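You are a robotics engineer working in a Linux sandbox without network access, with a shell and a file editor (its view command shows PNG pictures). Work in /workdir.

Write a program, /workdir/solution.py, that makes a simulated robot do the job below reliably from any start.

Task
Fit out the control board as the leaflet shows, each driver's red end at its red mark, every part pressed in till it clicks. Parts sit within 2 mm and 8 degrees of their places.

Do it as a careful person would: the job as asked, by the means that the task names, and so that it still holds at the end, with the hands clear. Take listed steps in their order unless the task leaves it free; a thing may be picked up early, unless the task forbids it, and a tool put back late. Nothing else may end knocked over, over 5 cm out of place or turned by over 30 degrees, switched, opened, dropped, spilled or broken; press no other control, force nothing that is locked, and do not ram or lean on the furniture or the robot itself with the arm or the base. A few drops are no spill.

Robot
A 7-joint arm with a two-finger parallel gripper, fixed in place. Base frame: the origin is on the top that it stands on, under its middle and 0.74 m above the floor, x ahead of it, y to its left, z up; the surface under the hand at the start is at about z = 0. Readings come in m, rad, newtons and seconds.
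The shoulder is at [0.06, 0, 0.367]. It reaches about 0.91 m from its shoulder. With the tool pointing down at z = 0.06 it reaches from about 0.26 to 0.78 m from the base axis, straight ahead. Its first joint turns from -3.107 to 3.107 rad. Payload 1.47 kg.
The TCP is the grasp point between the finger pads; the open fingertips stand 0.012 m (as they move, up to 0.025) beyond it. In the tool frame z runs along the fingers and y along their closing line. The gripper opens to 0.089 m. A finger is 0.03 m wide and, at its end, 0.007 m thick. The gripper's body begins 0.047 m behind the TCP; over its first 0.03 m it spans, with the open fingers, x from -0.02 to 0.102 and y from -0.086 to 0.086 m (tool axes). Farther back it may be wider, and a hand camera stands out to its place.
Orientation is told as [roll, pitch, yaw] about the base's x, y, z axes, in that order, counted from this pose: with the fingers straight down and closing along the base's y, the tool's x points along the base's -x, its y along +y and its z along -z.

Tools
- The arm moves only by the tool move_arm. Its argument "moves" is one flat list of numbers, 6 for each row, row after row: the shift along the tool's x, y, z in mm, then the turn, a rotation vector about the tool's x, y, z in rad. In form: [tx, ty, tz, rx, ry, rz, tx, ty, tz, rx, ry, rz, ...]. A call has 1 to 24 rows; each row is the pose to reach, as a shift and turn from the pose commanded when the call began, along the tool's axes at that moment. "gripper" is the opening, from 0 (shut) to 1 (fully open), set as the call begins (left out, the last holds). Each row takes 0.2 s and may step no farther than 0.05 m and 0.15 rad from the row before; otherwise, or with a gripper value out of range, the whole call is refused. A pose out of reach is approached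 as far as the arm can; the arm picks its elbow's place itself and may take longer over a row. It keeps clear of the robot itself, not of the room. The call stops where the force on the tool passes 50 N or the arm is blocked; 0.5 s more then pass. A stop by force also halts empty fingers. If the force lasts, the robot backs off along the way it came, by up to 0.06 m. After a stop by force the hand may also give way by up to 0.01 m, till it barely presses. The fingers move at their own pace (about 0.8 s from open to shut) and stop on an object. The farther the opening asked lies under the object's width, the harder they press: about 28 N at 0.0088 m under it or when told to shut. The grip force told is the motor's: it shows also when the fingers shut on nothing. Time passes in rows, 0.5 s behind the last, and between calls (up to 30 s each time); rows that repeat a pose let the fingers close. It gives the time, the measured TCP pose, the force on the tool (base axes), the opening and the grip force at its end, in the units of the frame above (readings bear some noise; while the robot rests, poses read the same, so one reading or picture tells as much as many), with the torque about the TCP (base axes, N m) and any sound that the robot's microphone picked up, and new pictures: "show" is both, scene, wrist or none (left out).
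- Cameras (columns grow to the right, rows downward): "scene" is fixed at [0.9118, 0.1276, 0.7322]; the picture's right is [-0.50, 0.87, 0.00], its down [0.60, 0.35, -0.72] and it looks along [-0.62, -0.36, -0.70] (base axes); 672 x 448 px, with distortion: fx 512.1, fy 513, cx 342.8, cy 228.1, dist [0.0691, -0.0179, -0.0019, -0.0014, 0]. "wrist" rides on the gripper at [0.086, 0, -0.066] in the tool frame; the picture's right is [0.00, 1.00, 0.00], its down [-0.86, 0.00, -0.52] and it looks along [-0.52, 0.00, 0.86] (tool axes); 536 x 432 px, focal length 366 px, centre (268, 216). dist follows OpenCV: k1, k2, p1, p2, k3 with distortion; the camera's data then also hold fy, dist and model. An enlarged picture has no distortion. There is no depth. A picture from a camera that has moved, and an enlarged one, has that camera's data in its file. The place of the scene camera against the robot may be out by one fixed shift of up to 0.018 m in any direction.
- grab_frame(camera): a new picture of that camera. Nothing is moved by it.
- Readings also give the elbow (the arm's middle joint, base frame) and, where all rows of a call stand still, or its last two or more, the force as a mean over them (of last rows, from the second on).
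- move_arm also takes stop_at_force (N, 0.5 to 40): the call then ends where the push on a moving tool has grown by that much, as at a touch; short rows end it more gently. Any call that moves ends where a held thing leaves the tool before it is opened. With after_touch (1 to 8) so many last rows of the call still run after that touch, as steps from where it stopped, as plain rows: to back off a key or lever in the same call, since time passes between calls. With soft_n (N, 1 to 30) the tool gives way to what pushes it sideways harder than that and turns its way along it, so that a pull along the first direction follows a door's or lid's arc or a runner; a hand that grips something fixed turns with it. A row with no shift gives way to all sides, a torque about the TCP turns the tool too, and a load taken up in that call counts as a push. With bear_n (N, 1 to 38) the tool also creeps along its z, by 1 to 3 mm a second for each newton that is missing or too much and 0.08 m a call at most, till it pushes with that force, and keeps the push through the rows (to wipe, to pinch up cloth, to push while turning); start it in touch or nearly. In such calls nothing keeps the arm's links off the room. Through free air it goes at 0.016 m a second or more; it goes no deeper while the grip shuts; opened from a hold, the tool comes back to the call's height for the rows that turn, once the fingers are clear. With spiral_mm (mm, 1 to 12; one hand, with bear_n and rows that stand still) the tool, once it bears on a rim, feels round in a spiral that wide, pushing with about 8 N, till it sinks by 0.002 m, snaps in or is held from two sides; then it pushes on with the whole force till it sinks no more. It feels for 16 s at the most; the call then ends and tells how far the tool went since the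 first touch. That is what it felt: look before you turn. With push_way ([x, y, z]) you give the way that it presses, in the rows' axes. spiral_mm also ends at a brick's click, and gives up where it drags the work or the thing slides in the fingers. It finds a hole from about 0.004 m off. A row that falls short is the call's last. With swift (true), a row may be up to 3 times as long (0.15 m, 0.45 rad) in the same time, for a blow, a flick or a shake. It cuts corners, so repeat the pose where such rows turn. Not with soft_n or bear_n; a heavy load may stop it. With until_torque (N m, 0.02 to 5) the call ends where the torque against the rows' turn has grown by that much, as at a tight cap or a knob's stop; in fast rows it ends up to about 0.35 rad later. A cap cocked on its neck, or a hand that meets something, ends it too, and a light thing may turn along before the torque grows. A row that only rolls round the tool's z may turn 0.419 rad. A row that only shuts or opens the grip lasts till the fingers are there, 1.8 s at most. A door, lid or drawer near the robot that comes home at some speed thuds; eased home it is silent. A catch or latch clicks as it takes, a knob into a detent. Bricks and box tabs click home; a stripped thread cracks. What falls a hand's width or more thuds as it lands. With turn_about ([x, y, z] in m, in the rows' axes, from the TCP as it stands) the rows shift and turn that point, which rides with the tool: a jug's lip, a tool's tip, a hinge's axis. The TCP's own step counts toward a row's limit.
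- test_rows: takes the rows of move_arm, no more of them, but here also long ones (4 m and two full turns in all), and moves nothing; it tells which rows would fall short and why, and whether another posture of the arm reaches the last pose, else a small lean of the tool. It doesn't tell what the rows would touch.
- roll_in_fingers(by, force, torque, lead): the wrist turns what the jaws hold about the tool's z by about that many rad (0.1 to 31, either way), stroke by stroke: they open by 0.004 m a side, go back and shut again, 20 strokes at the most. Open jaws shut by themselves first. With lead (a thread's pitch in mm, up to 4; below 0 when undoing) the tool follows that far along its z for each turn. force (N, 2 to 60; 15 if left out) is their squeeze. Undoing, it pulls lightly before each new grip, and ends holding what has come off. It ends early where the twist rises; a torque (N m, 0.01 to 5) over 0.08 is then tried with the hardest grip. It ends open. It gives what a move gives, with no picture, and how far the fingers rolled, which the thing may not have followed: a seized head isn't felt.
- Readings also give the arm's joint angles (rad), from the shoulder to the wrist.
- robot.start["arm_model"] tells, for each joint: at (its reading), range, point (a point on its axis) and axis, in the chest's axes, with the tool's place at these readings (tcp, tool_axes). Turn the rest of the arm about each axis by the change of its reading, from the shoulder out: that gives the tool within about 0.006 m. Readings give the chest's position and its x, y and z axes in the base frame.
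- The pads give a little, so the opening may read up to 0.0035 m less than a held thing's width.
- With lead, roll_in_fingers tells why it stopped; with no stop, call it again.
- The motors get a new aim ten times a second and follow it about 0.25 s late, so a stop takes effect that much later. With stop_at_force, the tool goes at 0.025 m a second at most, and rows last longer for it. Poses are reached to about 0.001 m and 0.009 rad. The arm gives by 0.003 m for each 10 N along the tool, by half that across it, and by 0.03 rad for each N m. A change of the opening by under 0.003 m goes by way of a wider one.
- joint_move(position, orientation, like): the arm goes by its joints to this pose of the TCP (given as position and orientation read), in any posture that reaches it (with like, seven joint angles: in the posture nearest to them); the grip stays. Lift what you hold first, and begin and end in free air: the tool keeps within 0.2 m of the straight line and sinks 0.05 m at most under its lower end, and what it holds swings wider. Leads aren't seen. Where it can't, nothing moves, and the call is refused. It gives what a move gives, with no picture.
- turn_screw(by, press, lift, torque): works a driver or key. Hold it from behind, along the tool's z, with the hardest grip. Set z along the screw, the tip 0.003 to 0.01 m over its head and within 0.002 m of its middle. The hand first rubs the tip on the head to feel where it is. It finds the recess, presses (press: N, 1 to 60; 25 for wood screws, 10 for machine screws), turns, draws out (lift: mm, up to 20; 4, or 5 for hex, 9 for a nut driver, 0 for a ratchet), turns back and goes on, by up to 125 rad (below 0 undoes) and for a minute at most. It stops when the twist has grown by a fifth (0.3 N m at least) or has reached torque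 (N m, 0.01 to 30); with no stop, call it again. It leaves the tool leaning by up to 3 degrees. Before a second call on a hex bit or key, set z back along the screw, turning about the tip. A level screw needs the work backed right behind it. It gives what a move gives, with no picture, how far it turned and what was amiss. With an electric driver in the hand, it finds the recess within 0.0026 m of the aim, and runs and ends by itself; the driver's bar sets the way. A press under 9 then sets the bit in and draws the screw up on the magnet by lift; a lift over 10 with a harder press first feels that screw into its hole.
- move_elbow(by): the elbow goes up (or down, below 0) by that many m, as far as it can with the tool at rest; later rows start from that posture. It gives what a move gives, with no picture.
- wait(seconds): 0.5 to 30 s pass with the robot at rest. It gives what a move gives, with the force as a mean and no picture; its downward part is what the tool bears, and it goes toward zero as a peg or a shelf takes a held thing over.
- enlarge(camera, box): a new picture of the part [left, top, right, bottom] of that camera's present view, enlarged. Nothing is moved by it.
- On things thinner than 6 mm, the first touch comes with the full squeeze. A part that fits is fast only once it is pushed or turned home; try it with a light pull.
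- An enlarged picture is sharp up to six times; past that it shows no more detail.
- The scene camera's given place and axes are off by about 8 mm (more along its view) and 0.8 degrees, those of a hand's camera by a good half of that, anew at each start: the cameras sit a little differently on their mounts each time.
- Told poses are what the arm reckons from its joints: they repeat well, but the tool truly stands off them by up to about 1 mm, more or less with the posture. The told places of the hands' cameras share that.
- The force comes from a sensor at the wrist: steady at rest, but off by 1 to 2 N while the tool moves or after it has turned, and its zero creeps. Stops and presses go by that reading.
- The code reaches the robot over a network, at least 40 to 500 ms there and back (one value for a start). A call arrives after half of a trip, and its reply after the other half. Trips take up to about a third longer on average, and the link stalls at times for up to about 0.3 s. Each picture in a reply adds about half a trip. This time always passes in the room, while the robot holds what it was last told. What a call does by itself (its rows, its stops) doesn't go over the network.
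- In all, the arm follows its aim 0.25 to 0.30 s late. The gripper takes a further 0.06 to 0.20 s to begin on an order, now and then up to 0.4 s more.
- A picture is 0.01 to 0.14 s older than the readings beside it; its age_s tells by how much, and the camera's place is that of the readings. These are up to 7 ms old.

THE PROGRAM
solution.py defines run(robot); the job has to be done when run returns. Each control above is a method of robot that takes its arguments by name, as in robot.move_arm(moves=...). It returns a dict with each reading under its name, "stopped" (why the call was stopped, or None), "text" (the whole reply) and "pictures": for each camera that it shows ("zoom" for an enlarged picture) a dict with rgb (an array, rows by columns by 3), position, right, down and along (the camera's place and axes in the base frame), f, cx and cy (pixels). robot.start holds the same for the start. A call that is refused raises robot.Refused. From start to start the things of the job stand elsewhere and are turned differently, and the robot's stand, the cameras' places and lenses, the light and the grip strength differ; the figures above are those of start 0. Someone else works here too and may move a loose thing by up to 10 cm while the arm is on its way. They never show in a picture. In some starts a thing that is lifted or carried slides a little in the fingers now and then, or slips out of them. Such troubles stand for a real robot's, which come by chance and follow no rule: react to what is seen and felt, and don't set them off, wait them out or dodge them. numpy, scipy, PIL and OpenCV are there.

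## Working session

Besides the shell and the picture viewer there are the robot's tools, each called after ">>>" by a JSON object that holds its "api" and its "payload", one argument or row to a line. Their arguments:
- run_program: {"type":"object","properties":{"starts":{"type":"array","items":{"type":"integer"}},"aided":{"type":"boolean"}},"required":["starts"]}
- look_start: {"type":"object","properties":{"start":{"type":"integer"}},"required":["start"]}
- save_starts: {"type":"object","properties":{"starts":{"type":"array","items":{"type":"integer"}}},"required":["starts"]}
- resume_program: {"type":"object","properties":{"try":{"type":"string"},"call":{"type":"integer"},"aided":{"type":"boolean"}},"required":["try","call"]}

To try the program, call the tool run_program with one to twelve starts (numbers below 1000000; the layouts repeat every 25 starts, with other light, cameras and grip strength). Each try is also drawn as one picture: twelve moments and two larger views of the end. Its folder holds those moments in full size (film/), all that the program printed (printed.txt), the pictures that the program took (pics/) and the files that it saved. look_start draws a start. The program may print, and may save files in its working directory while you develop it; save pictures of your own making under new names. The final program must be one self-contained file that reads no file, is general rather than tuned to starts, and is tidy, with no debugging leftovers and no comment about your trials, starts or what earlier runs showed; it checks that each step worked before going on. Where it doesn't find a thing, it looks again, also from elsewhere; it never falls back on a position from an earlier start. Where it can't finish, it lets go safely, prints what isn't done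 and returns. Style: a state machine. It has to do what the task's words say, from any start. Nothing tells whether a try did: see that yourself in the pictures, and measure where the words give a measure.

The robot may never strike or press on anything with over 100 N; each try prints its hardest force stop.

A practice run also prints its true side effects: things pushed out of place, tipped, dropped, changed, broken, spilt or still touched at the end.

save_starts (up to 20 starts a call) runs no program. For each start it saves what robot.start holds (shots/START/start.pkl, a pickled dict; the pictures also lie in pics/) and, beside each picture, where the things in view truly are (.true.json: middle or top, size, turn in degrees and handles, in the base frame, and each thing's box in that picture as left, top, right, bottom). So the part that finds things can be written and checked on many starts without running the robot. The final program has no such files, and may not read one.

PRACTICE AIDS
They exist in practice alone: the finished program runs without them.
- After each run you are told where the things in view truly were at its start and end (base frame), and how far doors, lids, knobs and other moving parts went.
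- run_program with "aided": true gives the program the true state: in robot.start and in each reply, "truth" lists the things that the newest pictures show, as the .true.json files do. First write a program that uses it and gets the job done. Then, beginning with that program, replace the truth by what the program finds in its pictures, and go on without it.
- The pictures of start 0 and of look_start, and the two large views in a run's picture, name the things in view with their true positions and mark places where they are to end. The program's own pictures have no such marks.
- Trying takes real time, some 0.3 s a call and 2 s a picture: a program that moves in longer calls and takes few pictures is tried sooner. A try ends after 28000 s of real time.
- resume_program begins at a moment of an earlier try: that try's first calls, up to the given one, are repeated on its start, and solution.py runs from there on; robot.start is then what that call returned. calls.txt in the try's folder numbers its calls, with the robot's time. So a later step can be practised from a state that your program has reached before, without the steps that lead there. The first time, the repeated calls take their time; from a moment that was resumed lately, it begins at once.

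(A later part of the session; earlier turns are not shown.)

```bash
cd /workdir; cat src/80_job.py
```

```text
# ----------------------------------------------------------------------------
# The job, as a state machine.
# ----------------------------------------------------------------------------

TOUCH, PULL, TUG = 4.0, 9.0, 22.0   # N that count as a touch, as a light pull and as a firm one
PRESSES = (4, 7, 11, 15, 19, 24, 30)   # N with which a part is pressed, one after the other
# Where a part is tried beside its seat as seen: along the camera's line of sight, and across it.
POKES = np.array([(0, 0), (0, 0), (0.8, 0), (-0.8, 0), (0, 0.8), (0, -0.8), (1.6, 0), (-1.6, 0)])
LOOKING = 50.0                  # the opening at which the fingers leave the view free
MOST_ATTEMPTS, MOST_TROUBLES = 30, 80   # for one socket, and in all
SEARCH_DISTANCES = (330, 250, 430)


class Job:
    """Each state is a method that does its step, checks it and gives the next state."""

    def __init__(self, robot):
        self.arm = Arm(robot)
        self.world = World(self.arm)
        self.sight, self.planner = Sight(self.world), Planner(self.world)
        self.socket = self.part = self.carry = None
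        self.goal = None         # the socket, or None while a part is only being put out of the way
        self.seat = self.bias = None   # where the held part is to go, and how far beside that it is aimed
        self.lags = []           # by how much the arm has missed its aims over the socket
        self.misjudged = 0.0     # by how much the held part has been felt to be lower than it is seen
        self.way_out = []        # poses by which the hand leaves where it is
        self.last_seen = None    # where a part was before it went missing
        self.attempts = self.searches = self.carries = self.pokes = self.mishaps = self.troubles = 0
        self.given_up, self.stuck = [], []   # sockets, and places from which a part could not be got
        self.clicked, self.shaken = [], []   # sockets whose parts have clicked, and those to be looked at again
        self.remedies = []       # for a part that cannot be grasped where it lies; they take turns

    def run(self):
        state = self.rise
        while state:
            try:
                state = state()
            except Exception as trouble:   # whatever it is, the hand has to be got clear
                print(f"Trouble: {trouble}.")
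                self.troubles += 1
                if self.troubles > (MOST_TROUBLES + 5 if self.socket else 5):
                    state = self.report
                elif self.socket:
                    state = self.recover

    # Getting to know the bench

    def rise(self):
        arm = self.arm
        if not arm.slide(shifted(arm.aim, EZ * max(TALL + 60 - arm.aim[2, 3], 1))):
            arm.slide(shifted(arm.aim, -20 * unit(arm.aim[:3, 3] * [1, 1, 0])))
        return self.find_board

    def find_board(self):
        return self.find_leaflet if self.sight.find_board() else self.report

    def find_leaflet(self):
        return self.calibrate if self.sight.find_leaflet() else self.report

    def calibrate(self):
        return self.survey if self.sight.calibrate() else self.report

    def survey(self):
        self.sight.survey(380, lambda: False)
        return self.choose

    # Choosing a part

    def candidates(self):
        return [p for p in self.world.loose if p.kind is self.socket.kind]

    def choose(self):
        world = self.world
        if self.shaken:
            return self.review
        socket = next((s for s in SOCKETS if s not in world.seated and s not in self.given_up), None)
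        if socket is None or self.troubles > MOST_TROUBLES:
            return self.finish
        if socket is not self.socket:
            self.socket, self.attempts, self.searches, self.carries, self.planner.failures = socket, 0, 0, 0, []
            self.remedies = [self.rake, self.pluck]
        if self.attempts >= MOST_ATTEMPTS:
            return self.give_up
        if not self.candidates():
            return self.search
        mouth = apply(world.board.T, socket.seat[:3, 3])
        self.part, self.goal = min(self.candidates(), key=lambda p: np.linalg.norm(p.middle - mouth)
                                   + 2000 * max(0.8 - p.support, 0)
                                   + 1000 * any(np.linalg.norm(p.middle - place) < 10 for place in self.stuck)), socket
        if blocker := self.planner.covering(socket, self.part):
            self.part, self.goal = blocker, None
        return self.make_out if self.part in world.strays else self.inspect

    def look_round(self, thing, finished):
        """Look anew at a thing, from other sides, till it is finished."""
        eyes = [apply(self.arm.tool, CAMERA[:3, 3])]
        while not finished() and len(eyes) < 3 and self.sight.look_at(thing.middle, shun=eyes, without=[thing]):
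            eyes.append(apply(self.arm.tool, CAMERA[:3, 3]))
            self.sight.scan(thing.middle)

    def make_out(self):
        """Something unknown lies in the way into the socket. If no look tells what it is, touch has to."""
        world, middle = self.world, self.part.middle
        self.attempts += 1
        self.arm.grip(WIDEST)

        def near(stray):
            return np.linalg.norm(stray.middle - middle) < 25

        self.look_round(self.part, lambda: not any(map(near, world.strays)))
        world.strays = [s for s in world.strays if not near(s)]
        return self.choose

    def search(self):
        """Look at what could not be made out and at the board, then over the bench again, and last at the other
        parts, as the missing one may have been mistaken for one of them."""
        sight, kind = self.sight, self.socket.kind
        if self.searches == len(SEARCH_DISTANCES):
            return self.give_up
        self.arm.grip(WIDEST)
        if self.last_seen is not None and sight.look_at(self.last_seen, WIDE_VIEWS):
            sight.scan()
        for stray in [s for s in self.world.strays if kind in s.kind.kinds][:4]:
            self.look_round(stray, self.candidates)
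        self.look_round(self.world.board, self.candidates)
        if not self.candidates():
            sight.survey(SEARCH_DISTANCES[self.searches], self.candidates, self.last_seen)
            self.searches += 1
        for part in sorted(self.world.loose, key=lambda p: p.support):
            self.look_round(part, self.candidates)
        return self.choose

    def give_up(self):
        self.given_up.append(self.socket)
        return self.choose

    def inspect(self):
        """Take a close look at the part and at what lies round it."""
        part, sight = self.part, self.sight
        self.attempts += 1
        self.last_seen = part.middle
        self.arm.grip(max(self.arm.asked, LOOKING))
        eyes = []
        for _ in range(3):
            if not sight.look_at(self.last_seen, shun=eyes, without=[part]):
                break
            eyes.append(apply(self.arm.tool, CAMERA[:3, 3]))
            found = [p for p in sight.scan(self.last_seen) if p.kind is part.kind]
            nearest = min(found, key=lambda p: np.linalg.norm(p.middle - self.last_seen), default=None)
            if nearest and np.linalg.norm(nearest.middle - self.last_seen) < 25:
                self.part = nearest
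                return self.plan
            unclear = any(np.linalg.norm(s.middle - self.last_seen) < 25 for s in self.world.strays)
            if part not in self.world.loose and not unclear:
                break
        if part in self.world.loose:
            self.world.loose.remove(part)
        return self.choose

    def plan(self):
        """Plan a carry. Where there is none, make room: take a neighbour away, or get the part into the open."""
        if self.attempts > MOST_ATTEMPTS:
            return self.choose
        planner, part = self.planner, self.part
        self.carry = planner.plan(part, self.goal, REGRASP * (1 + self.carries / 2))
        if self.carry:
            return self.reach
        for other in planner.neighbours(part, self.goal):
            if planner.plan(other, None):
                self.part, self.goal = other, None
                return self.inspect
        self.shaken = [s for s, other in self.world.seated.items() if np.linalg.norm(other.middle - part.middle) < 35]
        self.remedies.reverse()
        return self.remedies[-1]

    def pluck(self):
        self.carry = self.planner.pluck(self.part)
        if self.carry:
            return self.reach
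        self.attempts += 1
        self.stuck.append(self.part.middle)
        return self.choose

    def rake(self):
        arm, part = self.arm, self.part
        push = self.planner.rake(part)
        if push is None:
            self.attempts += 0.5
            return self.plan
        (above, start, end), joints = push
        self.planner.failures.append(start)
        arm.grip(0)
        if not self.world.travel(above, joints):
            return self.choose
        self.way_out = [above]
        self.touch_down(start)
        begin, stroke = arm.aim, end[:3, 3] - start[:3, 3]
        arm.slide(shifted(begin, stroke), step=4.0, stop_at_force=PULL)
        done = arm.aim[:3, 3] - begin[:3, 3]
        part.T = shifted(part.T, unit(done) * max(np.linalg.norm(done) - 8, 0))
        back = shifted(arm.aim, -unit(stroke) * min(np.linalg.norm(done), 8))
        self.way_out = [back, shifted(back, 50 * EZ)]
        self.withdraw()
        return self.inspect

    # Taking it

    def reach(self):
        arm, part, carry = self.arm, self.part, self.carry
        far, _, tool = carry.taking.path()
        arm.grip(carry.width + SPARE)
        if self.world.travel(far, carry.taking.joints):
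            match = self.sight.refit(part, part.T, twist=0.03)
            if match.followed and np.linalg.norm(match.T[:3, 3] - part.T[:3, 3]) < 4:
                part.T = match.T
                return self.grasp
        self.planner.failures.append(tool)
        return self.choose

    def touch_down(self, *way):
        """Go along a way with care. A touch just short of its end is eased off, an earlier one is trouble."""
        arm = self.arm
        arm.slide(*way, step=5.0, stop_at_force=TOUCH)
        if touched := arm.stopped:
            arm.slide(shifted(arm.aim, 0.6 * EZ))
        if np.linalg.norm(arm.aim[:3, 3] - way[-1][:3, 3]) > 2.5:
            self.planner.failures.append(way[-1])
            raise Trouble("the hand met something on its way" if touched else "the arm fell short")

    def grasp(self):
        arm, world, part, carry = self.arm, self.world, self.part, self.carry
        far, near, tool = carry.taking.path(part.T if carry.leaving else None)
        self.way_out = [near, far]
        self.touch_down(far, near, tool)
        match = self.sight.refit(part, part.T)
        if match.quality < 0.3 and not match.followed:
            raise Trouble("the part is no longer between the fingers")
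        planned, seen = inverse(carry.taking.grasp), inverse(arm.tool) @ (match.T if match.followed else part.T)
        part.grip = nudged(planned, difference(seen, planned) * [1, 0, 1, 0, 1, 0])   # the fingers centre and square it
        for opening in (0,) if carry.leaving else (carry.width - 1.8, carry.width - 5):   # a small bite must be gentle
            if not arm.laden:
                arm.grip(max(opening, 0))
        if not self.holds():
            self.planner.failures.append(tool)
            raise Trouble("the fingers did not close on the part")
        world.loose.remove(part)
        world.held, part.play, self.mishaps = part, 1.0, 0
        return self.lift

    def lift(self):
        """Raise the part. One that is fast in its own socket is left there."""
        arm, world, part = self.arm, self.world, self.part
        self.carries += 1
        pull = PULL if self.goal in self.clicked else TUG
        if not arm.slide(self.way_out[0], step=3.0, stop_at_force=pull) and self.holds():
            if self.goal and any(self.sight.is_home(part.T, seat) for seat in world.seats(self.goal)):
                self.seat = part.T
                return self.release
            if not arm.slide(self.way_out[0], step=3.0, stop_at_force=TUG):
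                self.planner.failures.append(arm.aim)
                world.loose.append(self.let_go())
                raise Trouble("the part is caught")
        self.withdraw()
        if self.carry.leaving:
            return self.bring
        self.planner.failures.append(self.carry.taking.path()[2])
        return self.lay_down

    def holds(self):
        return -4.5 < self.arm.opening - self.carry.width < 1.5 and self.arm.laden

    def withdraw(self):
        if self.way_out:
            way, self.way_out = self.way_out, []
            self.arm.slide(*way, step=10.0)

    def after_slip(self, shift=1.5, twist=3 * DEG):
        """Measure how the part sits in the hand. Gives the state that deals with a slip, if there was one."""
        self.world.check_hold()
        if not self.holds() or not self.sight.measure_grip():
            return self.lay_down
        slip = difference(self.part.grip, inverse(self.carry.leaving.grasp))
        return self.replan if np.linalg.norm(slip[:3]) > shift or np.linalg.norm(slip[3:]) > twist else None

    def bring(self):
        carry = self.carry
        if state := self.after_slip():
            return state
        if not self.world.travel(carry.leaving.path()[0], carry.leaving.joints):
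            self.planner.failures.append(carry.leaving.path()[2])
            return self.replan
        if state := self.after_slip():
            return state
        carry.leaving.grasp = inverse(self.part.grip)
        far, near, _ = carry.leaving.path()
        self.way_out = [near, far]
        return self.arrive if carry.final else self.set_down

    def replan(self):
        """Plan on from the way that the part really sits in the hand."""
        self.withdraw()
        self.attempts += 0.5
        if self.attempts > MOST_ATTEMPTS:
            return self.lay_down
        for goal in dict.fromkeys((self.goal, None)):
            if carry := self.planner.plan(self.part, goal, REGRASP * (1 + self.carries / 2), self.carry.width):
                self.carry = carry
                return self.bring
        return self.lay_down

    def set_down(self):
        far, near, tool = self.carry.leaving.path()
        self.touch_down(far, near, shifted(tool, 3 * EZ))
        self.arm.slide(shifted(tool, -3 * EZ), step=0.5, stop_at_force=2.0)
        self.world.loose.append(self.let_go())
        self.planner.failures.append(tool)   # if the part does not stay as it is left, another way is tried
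        self.withdraw()
        return self.inspect if self.goal else self.choose

    def lay_down(self):
        """Put the part on an open spot just as it sits in the hand, to be found anew."""
        arm, world = self.arm, self.world
        self.withdraw()
        poses = np.array([flat_pose(x, y, yaw, 150) @ pose(FINGERS_DOWN)
                          for x, y, _ in self.planner.free_spots(self.part) for yaw in np.arange(8) * math.pi / 4])
        joints, cost = self.sight.rate_viewpoints(poses)
        if not any(np.isfinite(cost[k]) and world.travel(poses[k], joints[k]) for k in np.argsort(cost)[:6]):
            raise Trouble("there is no free way for the part")
        world.check_hold()
        self.way_out, self.last_seen = [arm.aim], arm.aim[:3, 3] * [1, 1, 0]
        arm.slide(shifted(arm.aim, EZ * (fingertip(arm.opening) + 1 - arm.aim[2, 3])), step=1.5, stop_at_force=2.5)
        self.let_go()
        self.withdraw()
        return self.look_for_it

    def let_go(self):
        part, self.world.held = self.world.held, None
        part.T = self.arm.tool @ part.grip
        self.arm.grip(max(self.carry.width, self.arm.opening) + SPARE)
        return part

    # Fitting it

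    def sight_seat(self):
        """The part's seat as the camera has it from here."""
        return self.sight.board_from_here(self.socket) @ inverse(self.world.board.T) @ self.carry.leaving.part_pose

    def hover(self, gap):
        """Go to where the part's foot is so far above the socket."""
        arm = self.arm
        goal = shifted(self.seat, (self.part.kind.foot + gap) * EZ + self.bias) @ inverse(self.part.grip)
        self.lags.append(difference(arm.aim, arm.tool) * [1, 1, 0, 1, 1, 1])
        if not arm.slide(nudged(goal, sum(self.lags) / (len(self.lags) + 0.7)), step=2.0, stop_at_force=TOUCH):
            arm.slide(shifted(arm.aim, EZ))

    def arrive(self):
        far, near, _ = self.carry.leaving.path()
        self.bias, self.lags, self.misjudged, self.pokes = np.zeros(3), [], 0.0, 0
        self.touch_down(far, shifted(near, 2 * EZ))
        self.seat = self.sight_seat()
        self.hover(3.0)
        return self.align

    def align(self):
        """Bring the part's foot just over the socket's mouth, by sight."""
        arm, part = self.arm, self.part
        self.seat = self.sight_seat()
        for _ in range(4):
            if state := self.after_slip(3.0, 6 * DEG):
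                return state
            miss = difference(arm.tool @ part.grip, shifted(self.seat, self.bias))
            beside = (miss[:3] + part.kind.foot * np.cross(EZ, miss[3:]))[:2]
            if np.linalg.norm(beside) < 0.4 and np.linalg.norm(miss[3:]) < 1.5 * DEG:
                break
            self.hover(2.0)
        return self.press

    def press(self):
        """Lower the part into its socket and press ever harder as long as it yields, till it clicks."""
        arm, part, clicks, start = self.arm, self.part, self.arm.clicks, self.arm.tool
        home = shifted(arm.aim, EZ * ((self.seat - arm.tool @ part.grip)[2, 3] + self.misjudged))

        def push(force):
            arm.slide(shifted(home, -EZ * (1.5 + GIVE * force)), step=0.6, stop_at_force=force)

        for force in PRESSES:
            push(force)
            if arm.clicks > clicks:
                self.clicked.append(self.socket)
                push(PULL)
                return self.release
            sunk = part.kind.foot - (arm.aim - home)[2, 3]
            pushed_aside = np.linalg.norm((arm.tool - start)[:2, 3]) > 2.2
            if (force > TOUCH and sunk < 0.12 * force - 0.4) or pushed_aside or not arm.stopped or not self.holds():
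                break
        return self.feel

    def feel(self):
        """The part has not clicked. If it stands on the rim its height is known, and so the aim can be bettered."""
        arm, part = self.arm, self.part
        self.pokes += 1
        self.after_slip()
        self.seat, T = self.sight_seat(), arm.tool @ part.grip
        ray, height = T[:3, 3] - apply(arm.tool, CAMERA[:3, 3]), T[2, 3] - self.seat[2, 3] - part.kind.foot
        if -1.5 < height < 7.5:
            self.misjudged = 0.8 * height
        lifted = arm.slide(shifted(arm.aim, EZ * max(2 + self.misjudged - height, 1)), step=1.0, stop_at_force=TUG)
        if not lifted and self.sight.is_home(T, self.seat):
            return self.release
        if self.pokes == len(POKES):
            self.planner.failures.append(self.carry.leaving.path()[2])
            return self.lay_down
        self.bias = self.misjudged * ray / ray[2] + turn(EZ * heading(ray))[:, :2] @ POKES[self.pokes]
        self.hover(2.0)
        return self.align

    def release(self):
        part = self.let_go()
        self.withdraw()
        part.T = min(self.world.seats(self.socket), key=lambda T: np.linalg.norm(difference(T, self.seat)[3:]))
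        self.world.seated[self.socket] = part
        return self.verify(self.socket)

    def verify(self, socket):
        """See that a socket's part sits in its place; else it counts as loose again."""
        world, sight, eyes = self.world, self.sight, []
        part = world.seated[socket]
        for _ in range(3):
            match = sight.refit(part, part.T)
            if match.followed and sight.is_home(match.T, part.T):
                return self.choose
            eyes.append(apply(self.arm.tool, CAMERA[:3, 3]))
            sight.look_at(part.middle, SIDE_VIEWS, shun=eyes, without=[part])
        del world.seated[socket]
        self.last_seen = part.middle
        return self.look_for_it

    def review(self):
        """Look at a fitted part that the fingers may have raised while they worked at another."""
        socket = self.shaken.pop()
        part = self.world.seated[socket]
        self.arm.grip(WIDEST)
        return self.verify(socket) if self.sight.look_at(part.middle, SIDE_VIEWS, without=[part]) else self.choose

    # When things go wrong, and at the end

    def recover(self):
        """Get clear, and go on from what is then in the hand."""
        arm, world = self.arm, self.world
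        arm.rest()
        if world.held and arm.laden:
            self.mishaps += 1
            return self.replan if self.holds() and self.mishaps == 1 else self.lay_down
        if world.held:
            self.last_seen, world.held = apply(arm.tool, world.held.grip[:3, 3]) * [1, 1, 0], None
            self.withdraw()
            return self.look_for_it
        if arm.laden:
            arm.grip(arm.opening + SPARE)
        self.withdraw()
        return self.choose

    def look_for_it(self):
        """See where a part has come to lie that left the hand, and whether anything lies on the board."""
        board = self.world.board.middle
        self.attempts += 1
        self.arm.grip(WIDEST)
        for point in [self.last_seen, board][:1 + (np.linalg.norm(self.last_seen - board) > 70)]:
            if self.sight.look_at(point, WIDE_VIEWS):
                self.sight.scan()
        return self.choose

    def finish(self):
        """Raise the hand well clear."""
        arm = self.arm
        joints = self.world.aloft(arm.joints)[-1]
        self.world.travel(arm.kinematics.forward(joints[None])[0][0], joints)
        return self.report

    def report(self):
        if self.world.held:
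            self.arm.slide(shifted(self.arm.aim, -EZ * self.arm.aim[2, 3]), step=1.5, stop_at_force=2.5)
            self.let_go()
            self.arm.slide(shifted(self.arm.aim, 50 * EZ))
        missing = [s.name for s in SOCKETS if s not in self.world.seated]
        print(f"Not done: {', '.join(missing)}." if missing else "All parts are fitted.")


def run(robot):
    Job(robot).run()
```

```bash
cd /workdir; wc -l runs/036_start105/log.txt; grep -n "no longer" runs/036_start105/log.txt | head -3; ls runs/036_start105 | head -20; cat dev/hooks.py dev/hooks2.py | head -150
```

```text
812 runs/036_start105/log.txt
208:  846 PRINT Trouble: the part is no longer between the fingers.
226:  909 PRINT Trouble: the part is no longer between the fingers.
236:  935 PRINT Trouble: the part is no longer between the fingers.
calls.txt
dbg
film
film.png
log.txt
pics
printed.txt
solution.py

# ---- development hooks (not part of the final program) ----
import time, pickle, os
np.set_printoptions(precision=2, suppress=True, linewidth=170)
_LOG = open("log.txt", "w"); _T0 = time.time(); _N = [0]
def log(*a): _LOG.write(" ".join(["%5.0f" % (time.time() - _T0)] + [str(x) for x in a]) + "\n"); _LOG.flush()
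def pstr(T): return "(%.1f %.1f %.1f) yaw %.1f tilt %.1f" % (*T[:3, 3], heading(T[:3, 0]) / DEG, math.acos(np.clip(abs(T[2, 2]), 0, 1)) / DEG if T[2,2]<0 and False else math.acos(np.clip(T[2, 2], -1, 1)) / DEG)
def overlay(view, items, name, text=""):
    im = np.ascontiguousarray((255 * np.clip(view.rgb * (view.gains / 255), 0, 1) ** .75).astype("u1"))
    for shape, T in items:
        e = Edges(shape, T, view, 3000)
        for p in view.project(apply(T, e.points)): cv2.circle(im, tuple(int(round(v * 16)) for v in p), 10, (255, 0, 255), -1, cv2.LINE_AA, 4)
    _N[0] += 1; os.makedirs("dbg", exist_ok=True)
    cv2.putText(im, f"{_N[0]} {name} {text}", (3, 14), 0, 0.5, (255, 255, 0), 1)
    cv2.imwrite(f"dbg/{_N[0]:03d}_{name}.jpg", im[:, :, ::-1]); return _N[0]
def dump(n, view, **more):
    hid = [(t.kind.name, t.T, t.kind.shape.boxes if t.kind.name in ("hand", "stray") else None) for t in view.hiding]
    pickle.dump(dict(rgb=cv2.imencode(".png", view.rgb)[1], T=view.T, told=view.told, f=view.f, centre=view.centre, gains=view.gains, hiding=hid, **more), open(f"dbg/{n:03d}.pkl", "wb"))
def hook(cls, name):
    def deco(fn):
        old = getattr(cls, name)
        setattr(cls, name, lambda self, *a, **k: fn(old, self, *a, **k))
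    return deco
_LAST = {}
@hook(Sight, "view_of")
def _(old, self, *a, **k):
    _LAST["view"] = v = old(self, *a, **k); return v
@hook(Sight, "snap")
def _(old, self):
    _LAST["wide"] = v = old(self); return v
@hook(Sight, "settle")
def _(old, self, m, view):
    r = old(self, m, view); _LAST["match"] = (m, r); return r
@hook(Sight, "identify")
def _(old, self, wide, pixel, kinds):
    t = time.time(); part = old(self, wide, pixel, kinds)
    if kinds:
        m0, m = _LAST["match"]; v = _LAST["view"]
        n = overlay(v, [(m.kind.shape, m.T)], "id", "%s q%.2f s%.2f %s" % (m.kind.name, m.quality, m.support, "rest" if m is not m0 else "FREE"))
        dump(n, v, kinds=[k.name for k in kinds], middle=wide.on_level(pixel, 10), kind=m.kind.name, pose=m.T)
        log(f"  #{n} id", m.kind.name if part else "STRAY " + m.kind.name, "mid", apply(m.T, m.kind.shape.middle).round(1), "yaw %.0f tilt %.0f" % (heading(m.T[:3, 0]) / DEG, math.acos(np.clip(m.T[2, 2], -1, 1)) / DEG),
            "q %.2f s %.2f (free %.2f %.2f low %.1f)" % (m.quality, m.support, m0.quality, m0.support, m0.kind.lowest(m0.T)), "rest" if m is not m0 else "FREE", "d %.0f" % np.linalg.norm(m.T[:3, 3] - v.eye), "%.1fs" % (time.time() - t))
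    return part
@hook(Sight, "scan")
def _(old, self, *a, **k):
    r = old(self, *a, **k); w = self.world; v = _LAST["wide"]
    n = overlay(v, [(t.kind.shape, t.T) for t in w.things()], "scan"); dump(n, v, things=[(t.kind.name, t.T) for t in w.things()])
    log(f"#{n} scan: loose", len(w.loose), "racks", len(w.racks), "strays", len(w.strays)); return r
@hook(Sight, "find_board")
def _(old, self):
    r = old(self); w = self.world
    if r: overlay(_LAST["view"], [(BOARD.shape, w.board.T)], "board")
    log("board", r and pstr(w.board.T), "gains", self.gains); return r
@hook(Sight, "find_leaflet")
def _(old, self):
    r = old(self); w = self.world
    n = overlay(_LAST["view"], [(LEAFLET.shape, w.leaflet.T)] if r else [], "leaflet"); dump(n, _LAST["view"], board=w.board.T)
    log("leaflet", r and (pstr(w.leaflet.T), apply(w.leaflet.T @ inverse(LEAFLET_LEAN), (0, 96.5, 0)))); return r
@hook(Sight, "calibrate")
def _(old, self):
    r = old(self); log("calib", r, pstr(self.world.board.T), difference(self.correction, np.eye(4)) * [1, 1, 1, 1000, 1000, 1000]); return r
_fit = fit_edges
def fit_edges(shape, T, views, *a, **k):
    r = _fit(shape, T, views, *a, **k)
    if shape is BOARD.shape: log("   boardfit", r[0][:3, 3], "yaw %.2f" % (heading(r[0][:3, 0]) / DEG), "tilt", 1000 * r[0][2, :2], "s %.2f" % r[2])
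    if shape is LEAFLET.shape: log("   leaffit", r[0][:3, 3], "s %.2f" % r[2], np.linalg.inv(r[1])[:2, :2].trace())
    return r
_ff = find_footprints
def find_footprints(kind, *a, **k):
    r = _ff(kind, *a, **k); log("   footprints", kind.name, [round(float(s), 2) for s, _ in r[:6]]); return r
@hook(Arm, "swing")
def _(old, self, goal, joints):
    r = old(self, goal, joints)
    if not r or np.abs(self.joints - joints).max() > 0.25 or np.linalg.norm(self.force) > 4: log("   swing", r, joints, "got", self.joints, "F", self.force)
    return r

def tw(d): return "[%.2f %.2f %.2f | %.1f %.1f %.1f]" % (*d[:3], *(d[3:] / DEG))
def last_line(arm): return " ".join(l for l in arm.text.splitlines() if not l.startswith(("position", "orientation", "joint", "elbow", "chest", "ft_force", "gripper_", "wrist_t", "time_s"))).replace("the force on the tool changed by as much as was asked; the commanded pose now lies on the row's line, as far along as the tool got", "force")[:200]
def rel(T, seat): return tw(difference(inverse(seat) @ T, np.eye(4)))
@hook(Sight, "refit")
def _(old, self, part, T, *a, **k):
    m = old(self, part, T, *a, **k); m.view = a[0] if a else _LAST["view"]
    n = overlay(m.view, [(m.kind.shape, m.T)], "refit", "q%.2f s%.2f" % (m.quality, m.support)); dump(n, m.view, kind=m.kind.name, pose=m.T, guess=T)
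    _LAST["refit"] = m; _LAST["rtext"] = f"#{n} q %.2f s %.2f" % (m.quality, m.support)
    if not _LAST.get("gripping"): log("  refit", _LAST["rtext"], tw(difference(m.T, T)))
    return m
@hook(Sight, "measure_grip")
def _(old, self):
    p = self.world.held; g = p.grip; _LAST["gripping"] = True; r = old(self); _LAST["gripping"] = False; job = _LAST["job"]
    log("  grip", _LAST["rtext"], "" if r else "BAD", "change", tw(difference(p.grip, g)), "w %.1f" % self.arm.opening, ("OFF " + rel(self.arm.tool @ p.grip, job.seat)) if _LAST["state"] in ("align", "feel") else ""); return r
@hook(Sight, "board_from_here")
def _(old, self, socket):
    r = old(self, socket); v = _LAST["view"]
    n = overlay(v, [(BOARD.shape, r)], "socket"); dump(n, v, board=r); _LAST["board"] = r
    log(f"  #{n} board here", tw(difference(r @ socket.seat, self.world.board.T @ socket.seat))); return r
@hook(Planner, "plan")
def _(old, self, part, *a, **k):
    t = time.time(); r = old(self, part, *a, **k)
    sl = lambda T: math.acos(np.clip(-T[2, 2], -1, 1)) / DEG
    log("  plan", part.kind.name, r and "w%.1f slant %.0f>%.0f final %s to %s grip %s" % (r.width, sl(r.taking.path()[2]) if r.taking else -1, sl(r.leaving.path()[2]), r.final, r.leaving.part_pose[:3, 3].round(), inverse(r.leaving.grasp)[:3, 3].round(1)), "%.1fs" % (time.time() - t)); return r
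@hook(Planner, "pluck")
def _(old, self, part):
    t = time.time(); r = old(self, part)
    log("  PLUCK plan", part.kind.name, r and "w%.1f slant %.0f" % (r.width, math.acos(np.clip(-r.taking.path()[2][2, 2], -1, 1)) / DEG), "%.1fs" % (time.time() - t)); return r
@hook(Arm, "note")
def _(old, self, reply):
    old(self, reply)
    if self.stopped and _LAST.get("state") != "press" or "heard" in self.text: log("   ! t%.0f" % reply["time_s"], self.tool[:3, 3], "F", self.force, last_line(self))
    _LAST["time"] = reply["time_s"]
@hook(Arm, "grip")
def _(old, self, opening):
    old(self, opening)
    if abs(opening - self.opening) > 1 or _LAST.get("state") == "grasp": log("   fingers %.1f -> %.1f" % (opening, self.opening), "F", self.force, re.search(r"gripper_force: (\S+)", self.text).group(1))
_print = print
import sys, traceback
def print(*a):
    log("PRINT", *a); _print(*a)
    if sys.exc_info()[0] not in (None, Trouble): log("EXC", traceback.format_exc()); _print("EXC", traceback.format_exc()[-600:])
_CAP = [7000]
def _state(name):
    @hook(Job, name)
    def _(old, self, *a):
        _LAST["job"], _LAST["state"] = self, name
        if time.time() - _T0 > _CAP[0] and not self.world.held or time.time() - _T0 > _CAP[0] + 120: print("DEV CAP"); return None
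        r = old(self, *a)
        if name == "press" and r == self.release: log("CLICK", self.socket.name, "cam %.0f" % (heading(inverse(self.world.board.T)[:3, :3] @ (apply(self.arm.tool, CAMERA[:3, 3]) - self.seat[:3, 3])) / DEG), tw(np.kron(np.eye(2), self.world.board.T[:3, :3].T) @ difference(self.arm.tool @ self.part.grip, self.seat)), "pokes", self.pokes)
        if name == "release": log("SEATED", self.socket.name, "pokes", self.pokes, "carries", self.carries, rel(_LAST["refit"].T, self.sight.board_from_here(self.socket) @ inverse(self.world.board.T) @ self.part.T), self.socket in self.world.seated)
        return r
for _n in "choose inspect plan reach grasp bring set_down arrive align press feel release check search rake recover push_home finish replan give_up lift lay_down look_for_it make_out pluck review".split():
    if hasattr(Job, _n): _state(_n)

@hook(Arm, "slide")
def _(old, self, *a, **k):
    r = old(self, *a, **k); job = _LAST.get("job")
    if job and _LAST["state"] == "press": log("   PRESS", k["stop_at_force"], "at", rel(self.tool @ job.part.grip, job.seat), "w %.1f" % self.opening)
    return r

@hook(Job, "hover")
def _(old, self, gap):
    old(self, gap); log("   LAG", tw(self.lags[-1]))
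```

```bash
cd /workdir; cat src/60_sight.py
```

```text
# ----------------------------------------------------------------------------
# Looking: finding the board, the leaflet, the racks and the parts.
# ----------------------------------------------------------------------------

# Colours that parts are spotted by, and the colours on the board that may pass for them.
FAMILIES, LOOKALIKES = ([[MATERIALS.index(m) for m in names.split()] for names in group] for group in (
    ("blue", "gold yellow orange", "red", "green", "purple"), ("blue teal", "yellow red", "red", "green", "blue")))
PINCHED = (0.02, 0.05, 0.02)   # how far a held part may turn about the tool's axes
ANYHOW = Rotation.random(900, random_state=0).as_matrix()
CLOSE_VIEWS = [(170, 0, 0.0), (170, -15, 0.3), (170, 20, 0.5), (230, 0, 0.6), (230, -20, 0.8), (230, 31, 1.0),
               (230, 50, 1.2), (320, -20, 1.6), (320, 0, 1.6), (320, 45, 1.8)]   # distance, pitch in degrees, cost
SIDE_VIEWS = [(190, -15, 0.0), (250, -15, 0.4), (190, 0, 0.8), (320, -20, 1.2), (250, 15, 2.0)]
WIDE_VIEWS = [(330, 15, 0.0), (330, 0, 0.2), (330, 31, 0.3), (400, -15, 0.8)]


def viewpoint(target, distance, pitch, azimuth):
    """The pose of the tool in which its camera looks straight at a point."""
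    R = turn(EZ * azimuth) @ turn(EY * pitch * DEG) @ FINGERS_DOWN
    return pose(R, target - R @ apply(CAMERA, (0, 0, distance)))


def over(thing, point, margin=0.0):
    """Whether a point lies above or in a thing that stands level."""
    local, shape = apply(inverse(thing.T), point)[..., :2], thing.kind.shape
    return ((local > shape.low[:2] - margin) & (local < shape.high[:2] + margin)).all(-1)


def paint(mask, view, thing, boxes):
    for corners in apply(thing.T, thing.kind.shape.corners[boxes]):
        if ((corners - view.eye) @ view.T[:3, 2]).min() > 20:
            cv2.fillConvexPoly(mask, cv2.convexHull(view.project(corners).round().astype(np.int32)), 1)


def fit_rack(starts, views):
    """The pose of a rack that suits the views best, and its support. Of near equals, that from the earliest start."""
    prior = stiffness((5, 5, 0.3), (0.002, 0.002, 0.05))
    fits = [fit_edges(RACK.shape, T, views, prior, (7, 4, 2.5, 1.5), limit=250)[::2] for T in starts]
    return next((T, support) for T, support in fits if support > max(other for _, other in fits) - 0.01)


class Sight:
    def __init__(self, world):
        self.world, self.arm = world, world.arm
        self.lens = View(self.arm.robot.start["pictures"]["wrist"])
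        self.correction, self.gains = np.eye(4), None   # of the camera's place and of its colours

    # Pictures

    def view_of(self, picture, *without):
        gains = TABLE_COLOUR * 255 / np.median(picture["rgb"], axis=(0, 1)) if self.gains is None else self.gains
        view = View(picture, self.correction, gains)
        self.arm.tool = view.tool   # the camera's place is told more steadily than the tool's
        view.hiding = self.world.things(*without) + [Thing(hand(round(self.arm.opening - 1.5)), view.tool)]
        held = self.world.held
        if held and held not in without:
            view.hiding.append(Thing(held.kind, view.tool @ held.grip))
        return view

    def snap(self):
        """A whole picture. Only the hand, the stand and the leaflet count as hiding things."""
        world = self.world
        small = [t for t in world.things() if t not in (world.stand, world.leaflet)]
        return self.view_of(self.arm.robot.grab_frame(camera="wrist")["pictures"]["wrist"], *small)

    def zoom(self, point, size, *without):
        """An enlarged picture of what lies round a point, size mm across."""
        lens = self.lens
        lens.T = self.arm.tool @ CAMERA @ self.correction
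        whole = np.array([lens.width, lens.height])
        extent = whole * np.clip(size * lens.scale_at(point) / lens.height, 1 / 6, 1)
        corner = np.clip(lens.project(point) - extent / 2, 0, whole - extent)
        reply = self.arm.robot.enlarge(camera="wrist", box=[round(x) for x in (*corner, *(corner + extent))])
        return self.view_of(reply["pictures"]["zoom"], *without)

    def close_up(self, part, T):
        return self.zoom(apply(T, part.kind.shape.middle), 2 * part.kind.shape.radius + 8, part)

    def refit(self, part, T, view=None, twist=0.02, play=2.0):
        """Fit a part closely, near a pose that it should have. The play is that along the closing line."""
        view = view or self.close_up(part, T)
        firm, slack = (stiffness((shift, min(shift, play), shift), twist, view.tool[:3, :3]) for shift in (1.0, 2.0))
        rough = fit_edges(part.kind.shape, T, [view], firm, (2.0, 1.2))[0]
        matches = [Match(part.kind, start, view, slack, (0.8, 0.5, 0.35, 0.3), limit=900) for start in (rough, T)]
        return max(matches, key=lambda m: m.found)   # in glare the rough fit may stray from a pose that was right

    def measure_grip(self):
        """Find how the held part sits between the fingers, where it may have slid. Tells whether it was made out."""
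        part = self.world.held
        view = self.close_up(part, self.arm.tool @ part.grip)

        def slid(shift):
            return self.refit(part, view.tool @ shifted(part.grip, shift), view, PINCHED, part.play)

        match = slid(np.zeros(3))
        for distance, enough in ((2.5, 0.8), (5.0, 0.7)):
            if match.support < enough:
                other = max((slid(turn(EY * angle) @ (distance * EZ)) for angle in np.arange(8) * math.pi / 4),
                            key=lambda m: m.found)
                match = other if other.found > 1.15 * match.found and other.support > match.support + 0.1 else match
        if match.support > 0.55:
            part.grip = inverse(view.tool) @ match.T
        if match.support > 0.8:
            part.play = 0.02   # from one finger toward the other it cannot slide
        return match.support > 0.55

    def is_home(self, T, seat):
        """Whether a part is seen to be in a seat. Its distance from the camera is less certain than its bearing."""
        miss, ray = difference(T, seat), unit(seat[:3, 3] - apply(self.arm.tool, CAMERA[:3, 3]))
        across, along = np.linalg.norm(np.cross(miss[:3], ray)), abs(miss[:3] @ ray)
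        return across < 2 and along < 5 and np.linalg.norm(miss[3:]) < 8 * DEG

    def board_from_here(self, socket):
        """The board's pose as the camera has it from where it is now."""
        board = self.world.board
        T, centre, prior = board.T, apply(board.T, socket.seat[:3, 3]), stiffness(1.5, 0.008)
        views = [self.zoom(centre, size, board) for size in (95, 42)]
        T = fit_edges(BOARD.shape, T, views[:1], prior, (2.5, 1.5, 0.8), limit=1500)[0]
        T, _, support, _ = fit_edges(BOARD.shape, T, views, prior, (0.6, 0.4, 0.3), board.T, 3000)
        return T if support > 0.45 else board.T

    # Where to look from

    def rate_viewpoints(self, poses):
        """Postures for the poses, and what it costs to go there."""
        obstacles = self.world.obstacles(floor=self.world.unknown)
        joints, cost = self.world.postures(poses, obstacles)
        cost += 0.08 * np.abs(joints - self.arm.joints).sum(1)
        return joints, np.where(self.world.hand().clearance(poses, obstacles, 15.0) > 12, cost, np.inf)

    def look_at(self, point, views=CLOSE_VIEWS, azimuth=None, shun=(), without=()):
        """Point the camera at a point, from the wanted side or at least not from a shunned one."""
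        options = list(itertools.product(views, np.arange(16) * math.pi / 8))
        poses = np.array([viewpoint(point, distance, pitch, a) for (distance, pitch, _), a in options])
        joints, cost = self.rate_viewpoints(poses)
        targets, hiders = point + 9 * np.array([EX, -EX, EY, -EY, -0.5 * EZ]), self.world.things(*without)
        for k in np.flatnonzero(np.isfinite(cost)):
            eye, ((_, _, extra), a) = apply(poses[k], CAMERA[:3, 3]), options[k]
            cost[k] += extra + 4 * np.mean(first_hit(hiders, eye, targets - eye)[0] < 0.97)
            cost[k] += 0 if azimuth is None else 2 * abs(wrap(a - azimuth))
            cost[k] += sum(3 * max(1 - np.linalg.norm(unit(eye - point) - unit(other - point)) / 0.7, 0)
                           for other in shun)
        return any(np.isfinite(cost[k]) and self.world.travel(poses[k], joints[k]) for k in np.argsort(cost)[:8])

    # The fixed things

    def find_board(self):
        start = self.arm.robot.start["pictures"]["scene"]
        scene = View(start, gains=TABLE_COLOUR.mean() * 255 / np.median(start["rgb"]))
        scene.hiding = [self.world.stand]
        yaws, axis = np.arange(0, 180, 5) * DEG, self.arm.kinematics.points[0] * [1, 1, 0]
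        guesses = [T[:3, 3] for _, T in find_footprints(BOARD, [scene], axis, 700, yaws, 4.0)[:2]]
        ahead = heading(self.arm.tool[:3, 3] - axis)
        guesses += [axis + turn(EZ * (ahead + a)) @ (380 * EX) for a in (0, 0.7, -0.7)]
        for guess in guesses:
            if not self.look_at(guess, [(450, 31, 0), (450, 15, 0.3)]):
                continue
            view = self.snap()
            score, T = find_footprints(BOARD, [view], guess, 360, yaws)[0]
            if score > 0.3:
                self.balance(view, T)
                view = self.zoom(T[:3, 3], 190)
                patch, prior = Patch(view, T[:3, 3], 125, 1.0), stiffness(4, (0.02, 0.02, 0.06))
                fits = [fit_edges(BOARD.shape, T @ pose(turn(EZ * a)), [view], prior, (5, 3, 2, 1))
                        for a in (0, math.pi)]
                T, _, support, _ = max(fits, key=lambda fit: patch.compare(BOARD.shape, fit[0], BOARD.colours)[0])
                if support > 0.4:
                    x, y, _ = view.on_level(view.project(T[:3, 3]), 0)
                    self.world.board = Thing(BOARD, flat_pose(x, y, heading(T[:3, 0])))
                    return True
        return False

    def balance(self, view, board):
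        """Set the colours by the bare table round the board."""
        points = np.array([(x, y, 0) for x in range(-200, 201, 8) for y in range(-160, 161, 8)
                           if abs(x) > 115 or abs(y) > 70], float)
        points = apply(board, points)
        colours = view.sample(view.project(points[view.sees(points)])[None], 1.5)[0] / view.gains
        brightness = colours.sum(1)
        tint = np.median(colours / brightness[:, None], axis=0)
        self.gains = TABLE_COLOUR / (tint * np.percentile(brightness, 70))

    def find_leaflet(self):
        world, views = self.world, []
        board = world.board.T
        yaws = heading(board[:3, 0]) + np.arange(-40, 41, 2) * DEG
        for x in (0, -140, 140, -280, 280):
            if not self.look_at(apply(board, (x, 150, 0)), [(520, 20, 0), (520, 0, 0.2), (460, 31, 0.4)],
                                azimuth=heading(-board[:3, 1])):
                continue
            views.append(self.snap())
            score, T = find_footprints(LEAFLET, views, apply(board, (0, 180, 0)), 480, yaws, 4.0)[0]
            T, prior = centred_leaflet(T @ LEAFLET_LEAN, views), stiffness((10, 10, 0.5), (0.003, 0.003, 0.05))
            T, weight, *_ = fit_edges(LEAFLET.shape, T, views, prior, (10, 6, 4, 3))
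            if score > 0.45 and np.linalg.inv(weight)[:2, :2].trace() < 9:
                world.leaflet, world.unknown = Thing(LEAFLET, T), LOW
                return True
        return False

    def calibrate(self):
        """Look at the board from all round, and work out where it is and how the camera sits."""
        board, sightings = self.world.board, []
        guess = board.T

        def misfit(x):
            correction, T = nudged(np.eye(4), x[:6]), nudged(guess, x[6:])
            return np.concatenate([root @ difference(told @ correction @ seen, T) for told, seen, root in sightings]
                                  + [x[:3] / 4, x[3:6] / 0.012, [T[2, 3] / 0.5], T[2, :2] / 0.002])

        for distance, pitch, azimuth in ((250, 20, 0), (220, 0, 1.5), (220, -15, 0), (220, 0, -1.5), (220, 38, 3.14),
                                         (220, -10, 2.4)):
            if not self.look_at(board.middle, [(distance, pitch, 0), (distance + 60, 15, 1)],
                                heading(-guess[:3, 1]) + azimuth, without=[board]):
                continue
            view = self.zoom(board.middle, 170, board)
            T = Patch(view, board.middle, 160, 1.0).slide(BOARD.shape, board.T, BOARD.colours)[1]
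            T, weight, support, _ = fit_edges(BOARD.shape, T, [view], stiffness(5, 0.02), (3, 2, 1.5, 1, 0.7, 0.5),
                                              limit=900)
            if support > 0.62:
                spread = np.linalg.inv(weight) + np.linalg.inv(stiffness(0.3, 0.001))
                sightings.append((view.told, inverse(view.T) @ T, np.linalg.cholesky(np.linalg.inv(spread)).T))
                x = least_squares(misfit, np.zeros(12), x_scale=[1, 1, 1, 0.01, 0.01, 0.01] * 2,
                                  loss="soft_l1", f_scale=3).x
                self.correction, board.T = nudged(np.eye(4), x[:6]), nudged(guess, x[6:])
        return len(sightings) >= 3

    # The loose things

    def survey(self, distance, finished, first=None):
        """Look over the work area, always where most is still unseen, till all is seen or it is finished."""
        world = self.world
        (x0, y0), (x1, y1) = WORK_AREA
        cells, targets = (apply(world.board.T, [(x, y, 8) for x in np.arange(x0 + rim, x1 - rim + 1, step)
                                                for y in np.arange(y0 + rim, y1 - rim + 1, step)])
                          for rim, step in ((0, 25), (75, 100)))
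        standing = Solid.joined([t.kind.solid.at(t.T) for t in (world.stand, world.leaflet)])
        cells = cells[standing.distances(cells).min(1) > 0]
        poses = np.array([viewpoint(target, distance, pitch, a) for target in targets for pitch in (-10, 20, 45)
                          for a in (np.arange(6) + distance / 100) * math.pi / 3])
        joints, cost = self.rate_viewpoints(poses)
        poses, joints, cost = (x[np.isfinite(cost)] for x in (poses, joints, cost))
        covers = np.array([self.coverage(T, cells) for T in poses])
        worth = np.ones(len(cells))
        if first is not None:
            worth += 30 / (1 + (np.linalg.norm(cells - first, axis=1) / 100) ** 4)
        while not finished():
            gain = covers @ worth
            best = np.argmax(gain / (2 + cost + 0.1 * np.abs(joints - self.arm.joints).sum(1)))
            if gain[best] < 3:
                return
            if world.travel(poses[best], joints[best]):
                self.scan()
                worth[covers[best]] = 0
            covers[best] = False

    def coverage(self, tool, cells):
        """The cells that a picture from this pose shows well."""
        lens, world = self.lens, self.world
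        lens.T, lens.hiding = tool @ CAMERA, [world.stand, world.leaflet, Thing(hand(round(self.arm.opening)), tool)]
        return lens.overlooks(cells, 25)

    def scan(self, focus=None):
        """Bring what is known of the things in view up to date. Those near the focus are looked at anew.
        Gives the parts that were recognised."""
        world, view = self.world, self.snap()
        self.update_racks(view)
        hsv = to_hsv(view.image(0.8))
        vivid = hsv[..., 1] * hsv[..., 2] > 0.06
        colours = [vivid & (np.max([likeness(hsv, m) for m in family], axis=0) > 0.5) for family in FAMILIES]
        anew = []
        for part in list(world.loose):
            if view.overlooks(part.middle + 14 * np.array([EX, -EX, EY, -EY]), 3).all():
                if not self.still_there(view, hsv, part):
                    world.loose.remove(part)
                elif focus is not None and np.linalg.norm(part.middle - focus) < (70 if part.range > 260 else 14):
                    world.loose.remove(part)
                    anew.append(part)
        world.strays = [s for s in world.strays if not view.overlooks(s.middle[None], 25)[0]]
        found, tried = [], np.zeros(hsv.shape[:2], bool)
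        while blob := self.next_blob(view, hsv, colours, tried):
            pixels, whole = blob
            tried[pixels[:, 1], pixels[:, 0]] = True
            (x, y), size, angle = cv2.minAreaRect(view.on_level(pixels, 12)[:, :2].astype(np.float32))
            ours = max(size) < 70 and world.outside(np.array([x, y, 0])) < 60
            shares = {m: likeness(hsv[pixels[:, 1], pixels[:, 0]], m).mean() for family in FAMILIES for m in family}
            kinds = [k for k in world.wanted() if shares[k.colours[0]] > 0.25 or max(map(shares.get, k.colours)) > 0.5]
            part = self.identify(view, pixels.mean(0), kinds) if ours and whole else None
            if part:
                world.loose = [p for p in world.loose if np.linalg.norm(p.middle - part.middle) > 9] + [part]
                found.append(part)
            elif whole or not ours:
                stray = Kind("stray", [box("none", *np.add(size, 2), (0, min(max(size) + 5, 32)))], spacing=100.0)
                stray.kinds = kinds if ours else []
                world.strays.append(Thing(stray, flat_pose(x, y, angle * DEG)))
        for old in anew:   # on ground of its own colour a part may not stand out
            if all(np.linalg.norm(old.middle - t.middle) > 14 for t in found + world.strays):
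                if part := self.identify(view, view.project(old.middle), [old.kind]):
                    world.loose.append(part)
                    found.append(part)
        world.strays = [s for s in world.strays if all(np.linalg.norm(s.middle - p.middle) > 16 for p in world.loose)]
        return [p for p in found if p in world.loose]

    def still_there(self, view, hsv, part):
        """Whether a picture shows the part's colours where they should be, or else cannot show them."""
        mask = np.zeros((view.height, view.width), np.uint8)
        paint(mask, view, part, np.s_[:])
        x, y = np.argwhere(mask)[:, ::-1].T
        rays = view.rays(np.c_[x, y])
        depth, material = first_hit([part], view.eye, rays)
        weight = np.where(COLOURED[material], 1.0, 0.3) * (np.isfinite(depth) & (material != MATERIALS.index("metal")))
        shown = weight * (first_hit(self.world.things(part), view.eye, rays)[0] > 0.97 * depth)
        return shown.sum() <= 0.4 * weight.sum() or np.average(likeness(hsv[y, x], material), weights=shown) > 0.18

    def next_blob(self, view, hsv, colours, tried):
        """The largest patch of a part's colour that no known thing accounts for: its pixels, and
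        whether the picture shows all of it."""
        world, best, most = self.world, None, 22.0
        known, board = np.zeros((2, view.height, view.width), np.uint8)
        for part in world.loose + list(world.seated.values()):
            paint(known, view, part, np.s_[:])
        paint(board, view, world.board, [0])
        bare = (board > 0) & (likeness(hsv, MATERIALS.index("pcb")) > 0.3)
        if bare.sum() > 2000:   # a green plug is told from the bare board by being brighter
            bare &= hsv[..., 2] < max(1.65 * np.median(hsv[bare][:, 2]), 0.32)
        margin = np.ones((2 * round(2 + 900 / max(view.eye[2], 100)) + 1,) * 2, np.uint8)
        for lookalikes, mask in zip(LOOKALIKES, colours):
            explained = known.copy()
            paint(explained, view, world.board, np.isin(BOARD.shape.material, lookalikes))
            explained = bare | (cv2.dilate(explained, margin) > 0)
            mask = cv2.morphologyEx(np.uint8(mask & ~explained & ~tried), cv2.MORPH_CLOSE, np.ones((3, 3), np.uint8))
            _, labels, stats, centres = cv2.connectedComponentsWithStats(mask)
            points = view.on_level(centres, 12)
            for k in np.flatnonzero(stats[1:, 4] > 14) + 1:
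                area = stats[k, 4] / view.scale_at(points[k]) ** 2
                if area > most and view.overlooks(points[k][None])[0]:
                    pixels = np.argwhere((labels == k) & ~tried)[:, ::-1]
                    if len(pixels) > 14:
                        best, most = (pixels, view.shows(pixels, 3).all()), area
        return best

    def identify(self, wide, pixel, kinds):
        """The part that shows at a pixel of a whole picture, if it is of one of the kinds."""
        world = self.world
        if not kinds:
            return None
        raised = any(over(t, wide.on_level(pixel, 20), 3) for t in world.racks + [world.board])
        middles = {k: wide.on_level(pixel, 30 if k is STICK else 22 if raised else 9) for k in kinds}
        view = self.zoom(wide.on_level(pixel, 15), 58, *world.strays, *world.racks)
        matches = [recognise(k, view, middles[k], [turn(EZ * yaw) @ T[:3, :3] for T, _ in k.rests
                                                   for yaw in np.arange(24) * 15 * DEG]) for k in kinds]
        matches.sort(key=lambda m: -m.merit)
        best = self.settle(matches[0], view)
        if not best.sure and (best is matches[0] or best.support < 0.7):
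            best = matches[0]
            for kind in [m.kind for m in matches]:
                if not best.sure:
                    best = max(best, recognise(kind, view, middles[kind], ANYHOW, 6), key=lambda m: m.merit)
            best = self.settle(best, view)
        fixed = Solid.joined([TABLE, BOARD.solid.at(world.board.T)]).with_berth(0)
        body = Solid.of(best.kind.shape.boxes[:1]).clearance(best.T[None], fixed)[0]
        if not best.good or body < -0.025 * np.linalg.norm(best.T[:3, 3] - view.eye):
            return None
        part = Thing(best.kind, best.T)
        part.support, part.range = best.support, np.linalg.norm(part.middle - view.eye)
        return part

    def settle(self, match, view):
        """Set a match down on what bears it, if it lies as a part at rest does."""
        kind, racks, view, settled = match.kind, self.world.racks, copy.copy(view), []
        view.hiding = view.hiding + racks
        prior = stiffness((1.5, 1.5, 0.25), (0.004, 0.004, 0.1))
        for seen in [match.T @ twin for twin in kind.twins[:1 if match.sure else None]]:
            middle = apply(seen, kind.shape.middle)
            rest = max((T for T, _ in kind.rests), key=lambda T: T[2, :3] @ seen[2, :3])
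            R = seen[:3, :3] @ aligning(rest[2, :3], seen[2, :3])
            T, ray = pose(R, middle - R @ kind.shape.middle), middle - view.eye
            raised = any(over(rack, middle, -3) for rack in racks) or over(self.world.board, middle, -24)
            levels = [] if raised else [0.0]
            if any(over(rack, middle, 4) for rack in racks):
                levels += [RACK_TOP] + [RACK_TOP - kind.foot] * bool(rest[2, 2] > 0.99)
            doubt = 1 if match.sure else 2
            at_rest = rest[2, :3] @ seen[2, :3] > math.cos(doubt * 9 * DEG)
            for drop in kind.lowest(T) - np.array(levels):
                if at_rest and abs(drop) < doubt * (3.5 + 0.025 * np.linalg.norm(ray)):
                    rough = shifted(T, -drop * ray / ray[2])
                    rough = fit_edges(kind.outline, rough, [view], prior, () if match.sure else (2.5, 1.2))[0]
                    settled.append(Match(kind, rough, view, prior, (0.8, 0.5, 0.35)))
        level = max(settled, key=lambda m: m.merit, default=match)
        if settled and not level.sure:
            beside = [shifted(level.T, turn(EZ * angle) @ EX) for angle in np.arange(6) * math.pi / 3]
            level = max(level, *(Match(kind, T, view, prior, (0.6, 0.5, 0.35)) for T in beside), key=lambda m: m.merit)
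        return level if level.quality > match.quality - 0.05 and level.support > match.support - 0.12 else match

    def update_racks(self, view):
        """Forget the racks that are gone, and fit those that show; known ones only from near by. Unless a rack
        has been moved, its clearest and its latest picture so far take part."""
        world, seen = self.world, []
        top = np.array([(x, y, RACK_TOP) for x in range(-72, 73, 8) for y in (-13, 13)], float)
        for rack in list(world.racks):
            points = apply(rack.T, top)
            points = points[view.overlooks(points, 3)]
            if len(points) > 12 and view.likeness(points[None], "grey").mean() < 0.3:
                world.racks.remove(rack)
        centre = view.on_level(view.centre, RACK_TOP)
        reach = 3 * round(np.linalg.norm(centre - view.eye) * 0.36)
        for score, T in find_footprints(RACK, [view], centre, reach, np.arange(0, 180, 4) * DEG):
            same = [rack for rack in world.racks if over(rack, apply(T, top), 2).mean() > 0.2]
            misplaced = world.outside(T[:3, 3]) > 0 or over(world.board, apply(T, top), -5).any()
            distant = np.linalg.norm(T[:3, 3] - view.eye) > 520
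            if score < 0.36 or misplaced or any(distant or rack in seen for rack in same):
                continue
            starts, scores = [shifted(T, along * T[:3, 0]) for along in (0, -8, 8, -16, 16)], {view: score}
            T, support = fit_rack(starts, [view])
            for known in same[:1]:
                steadier, agreement = fit_rack([known.T, T, *starts], [*known.scores, view])
                if agreement > support - 0.2:
                    clearest = max(known.scores, key=known.scores.get)
                    T, support, scores[clearest] = steadier, agreement, known.scores[clearest]
            if support > 0.3:
                seen.append(Thing(RACK, T))
                seen[-1].scores = scores
                world.racks = [rack for rack in world.racks if rack not in same] + seen[-1:]
```

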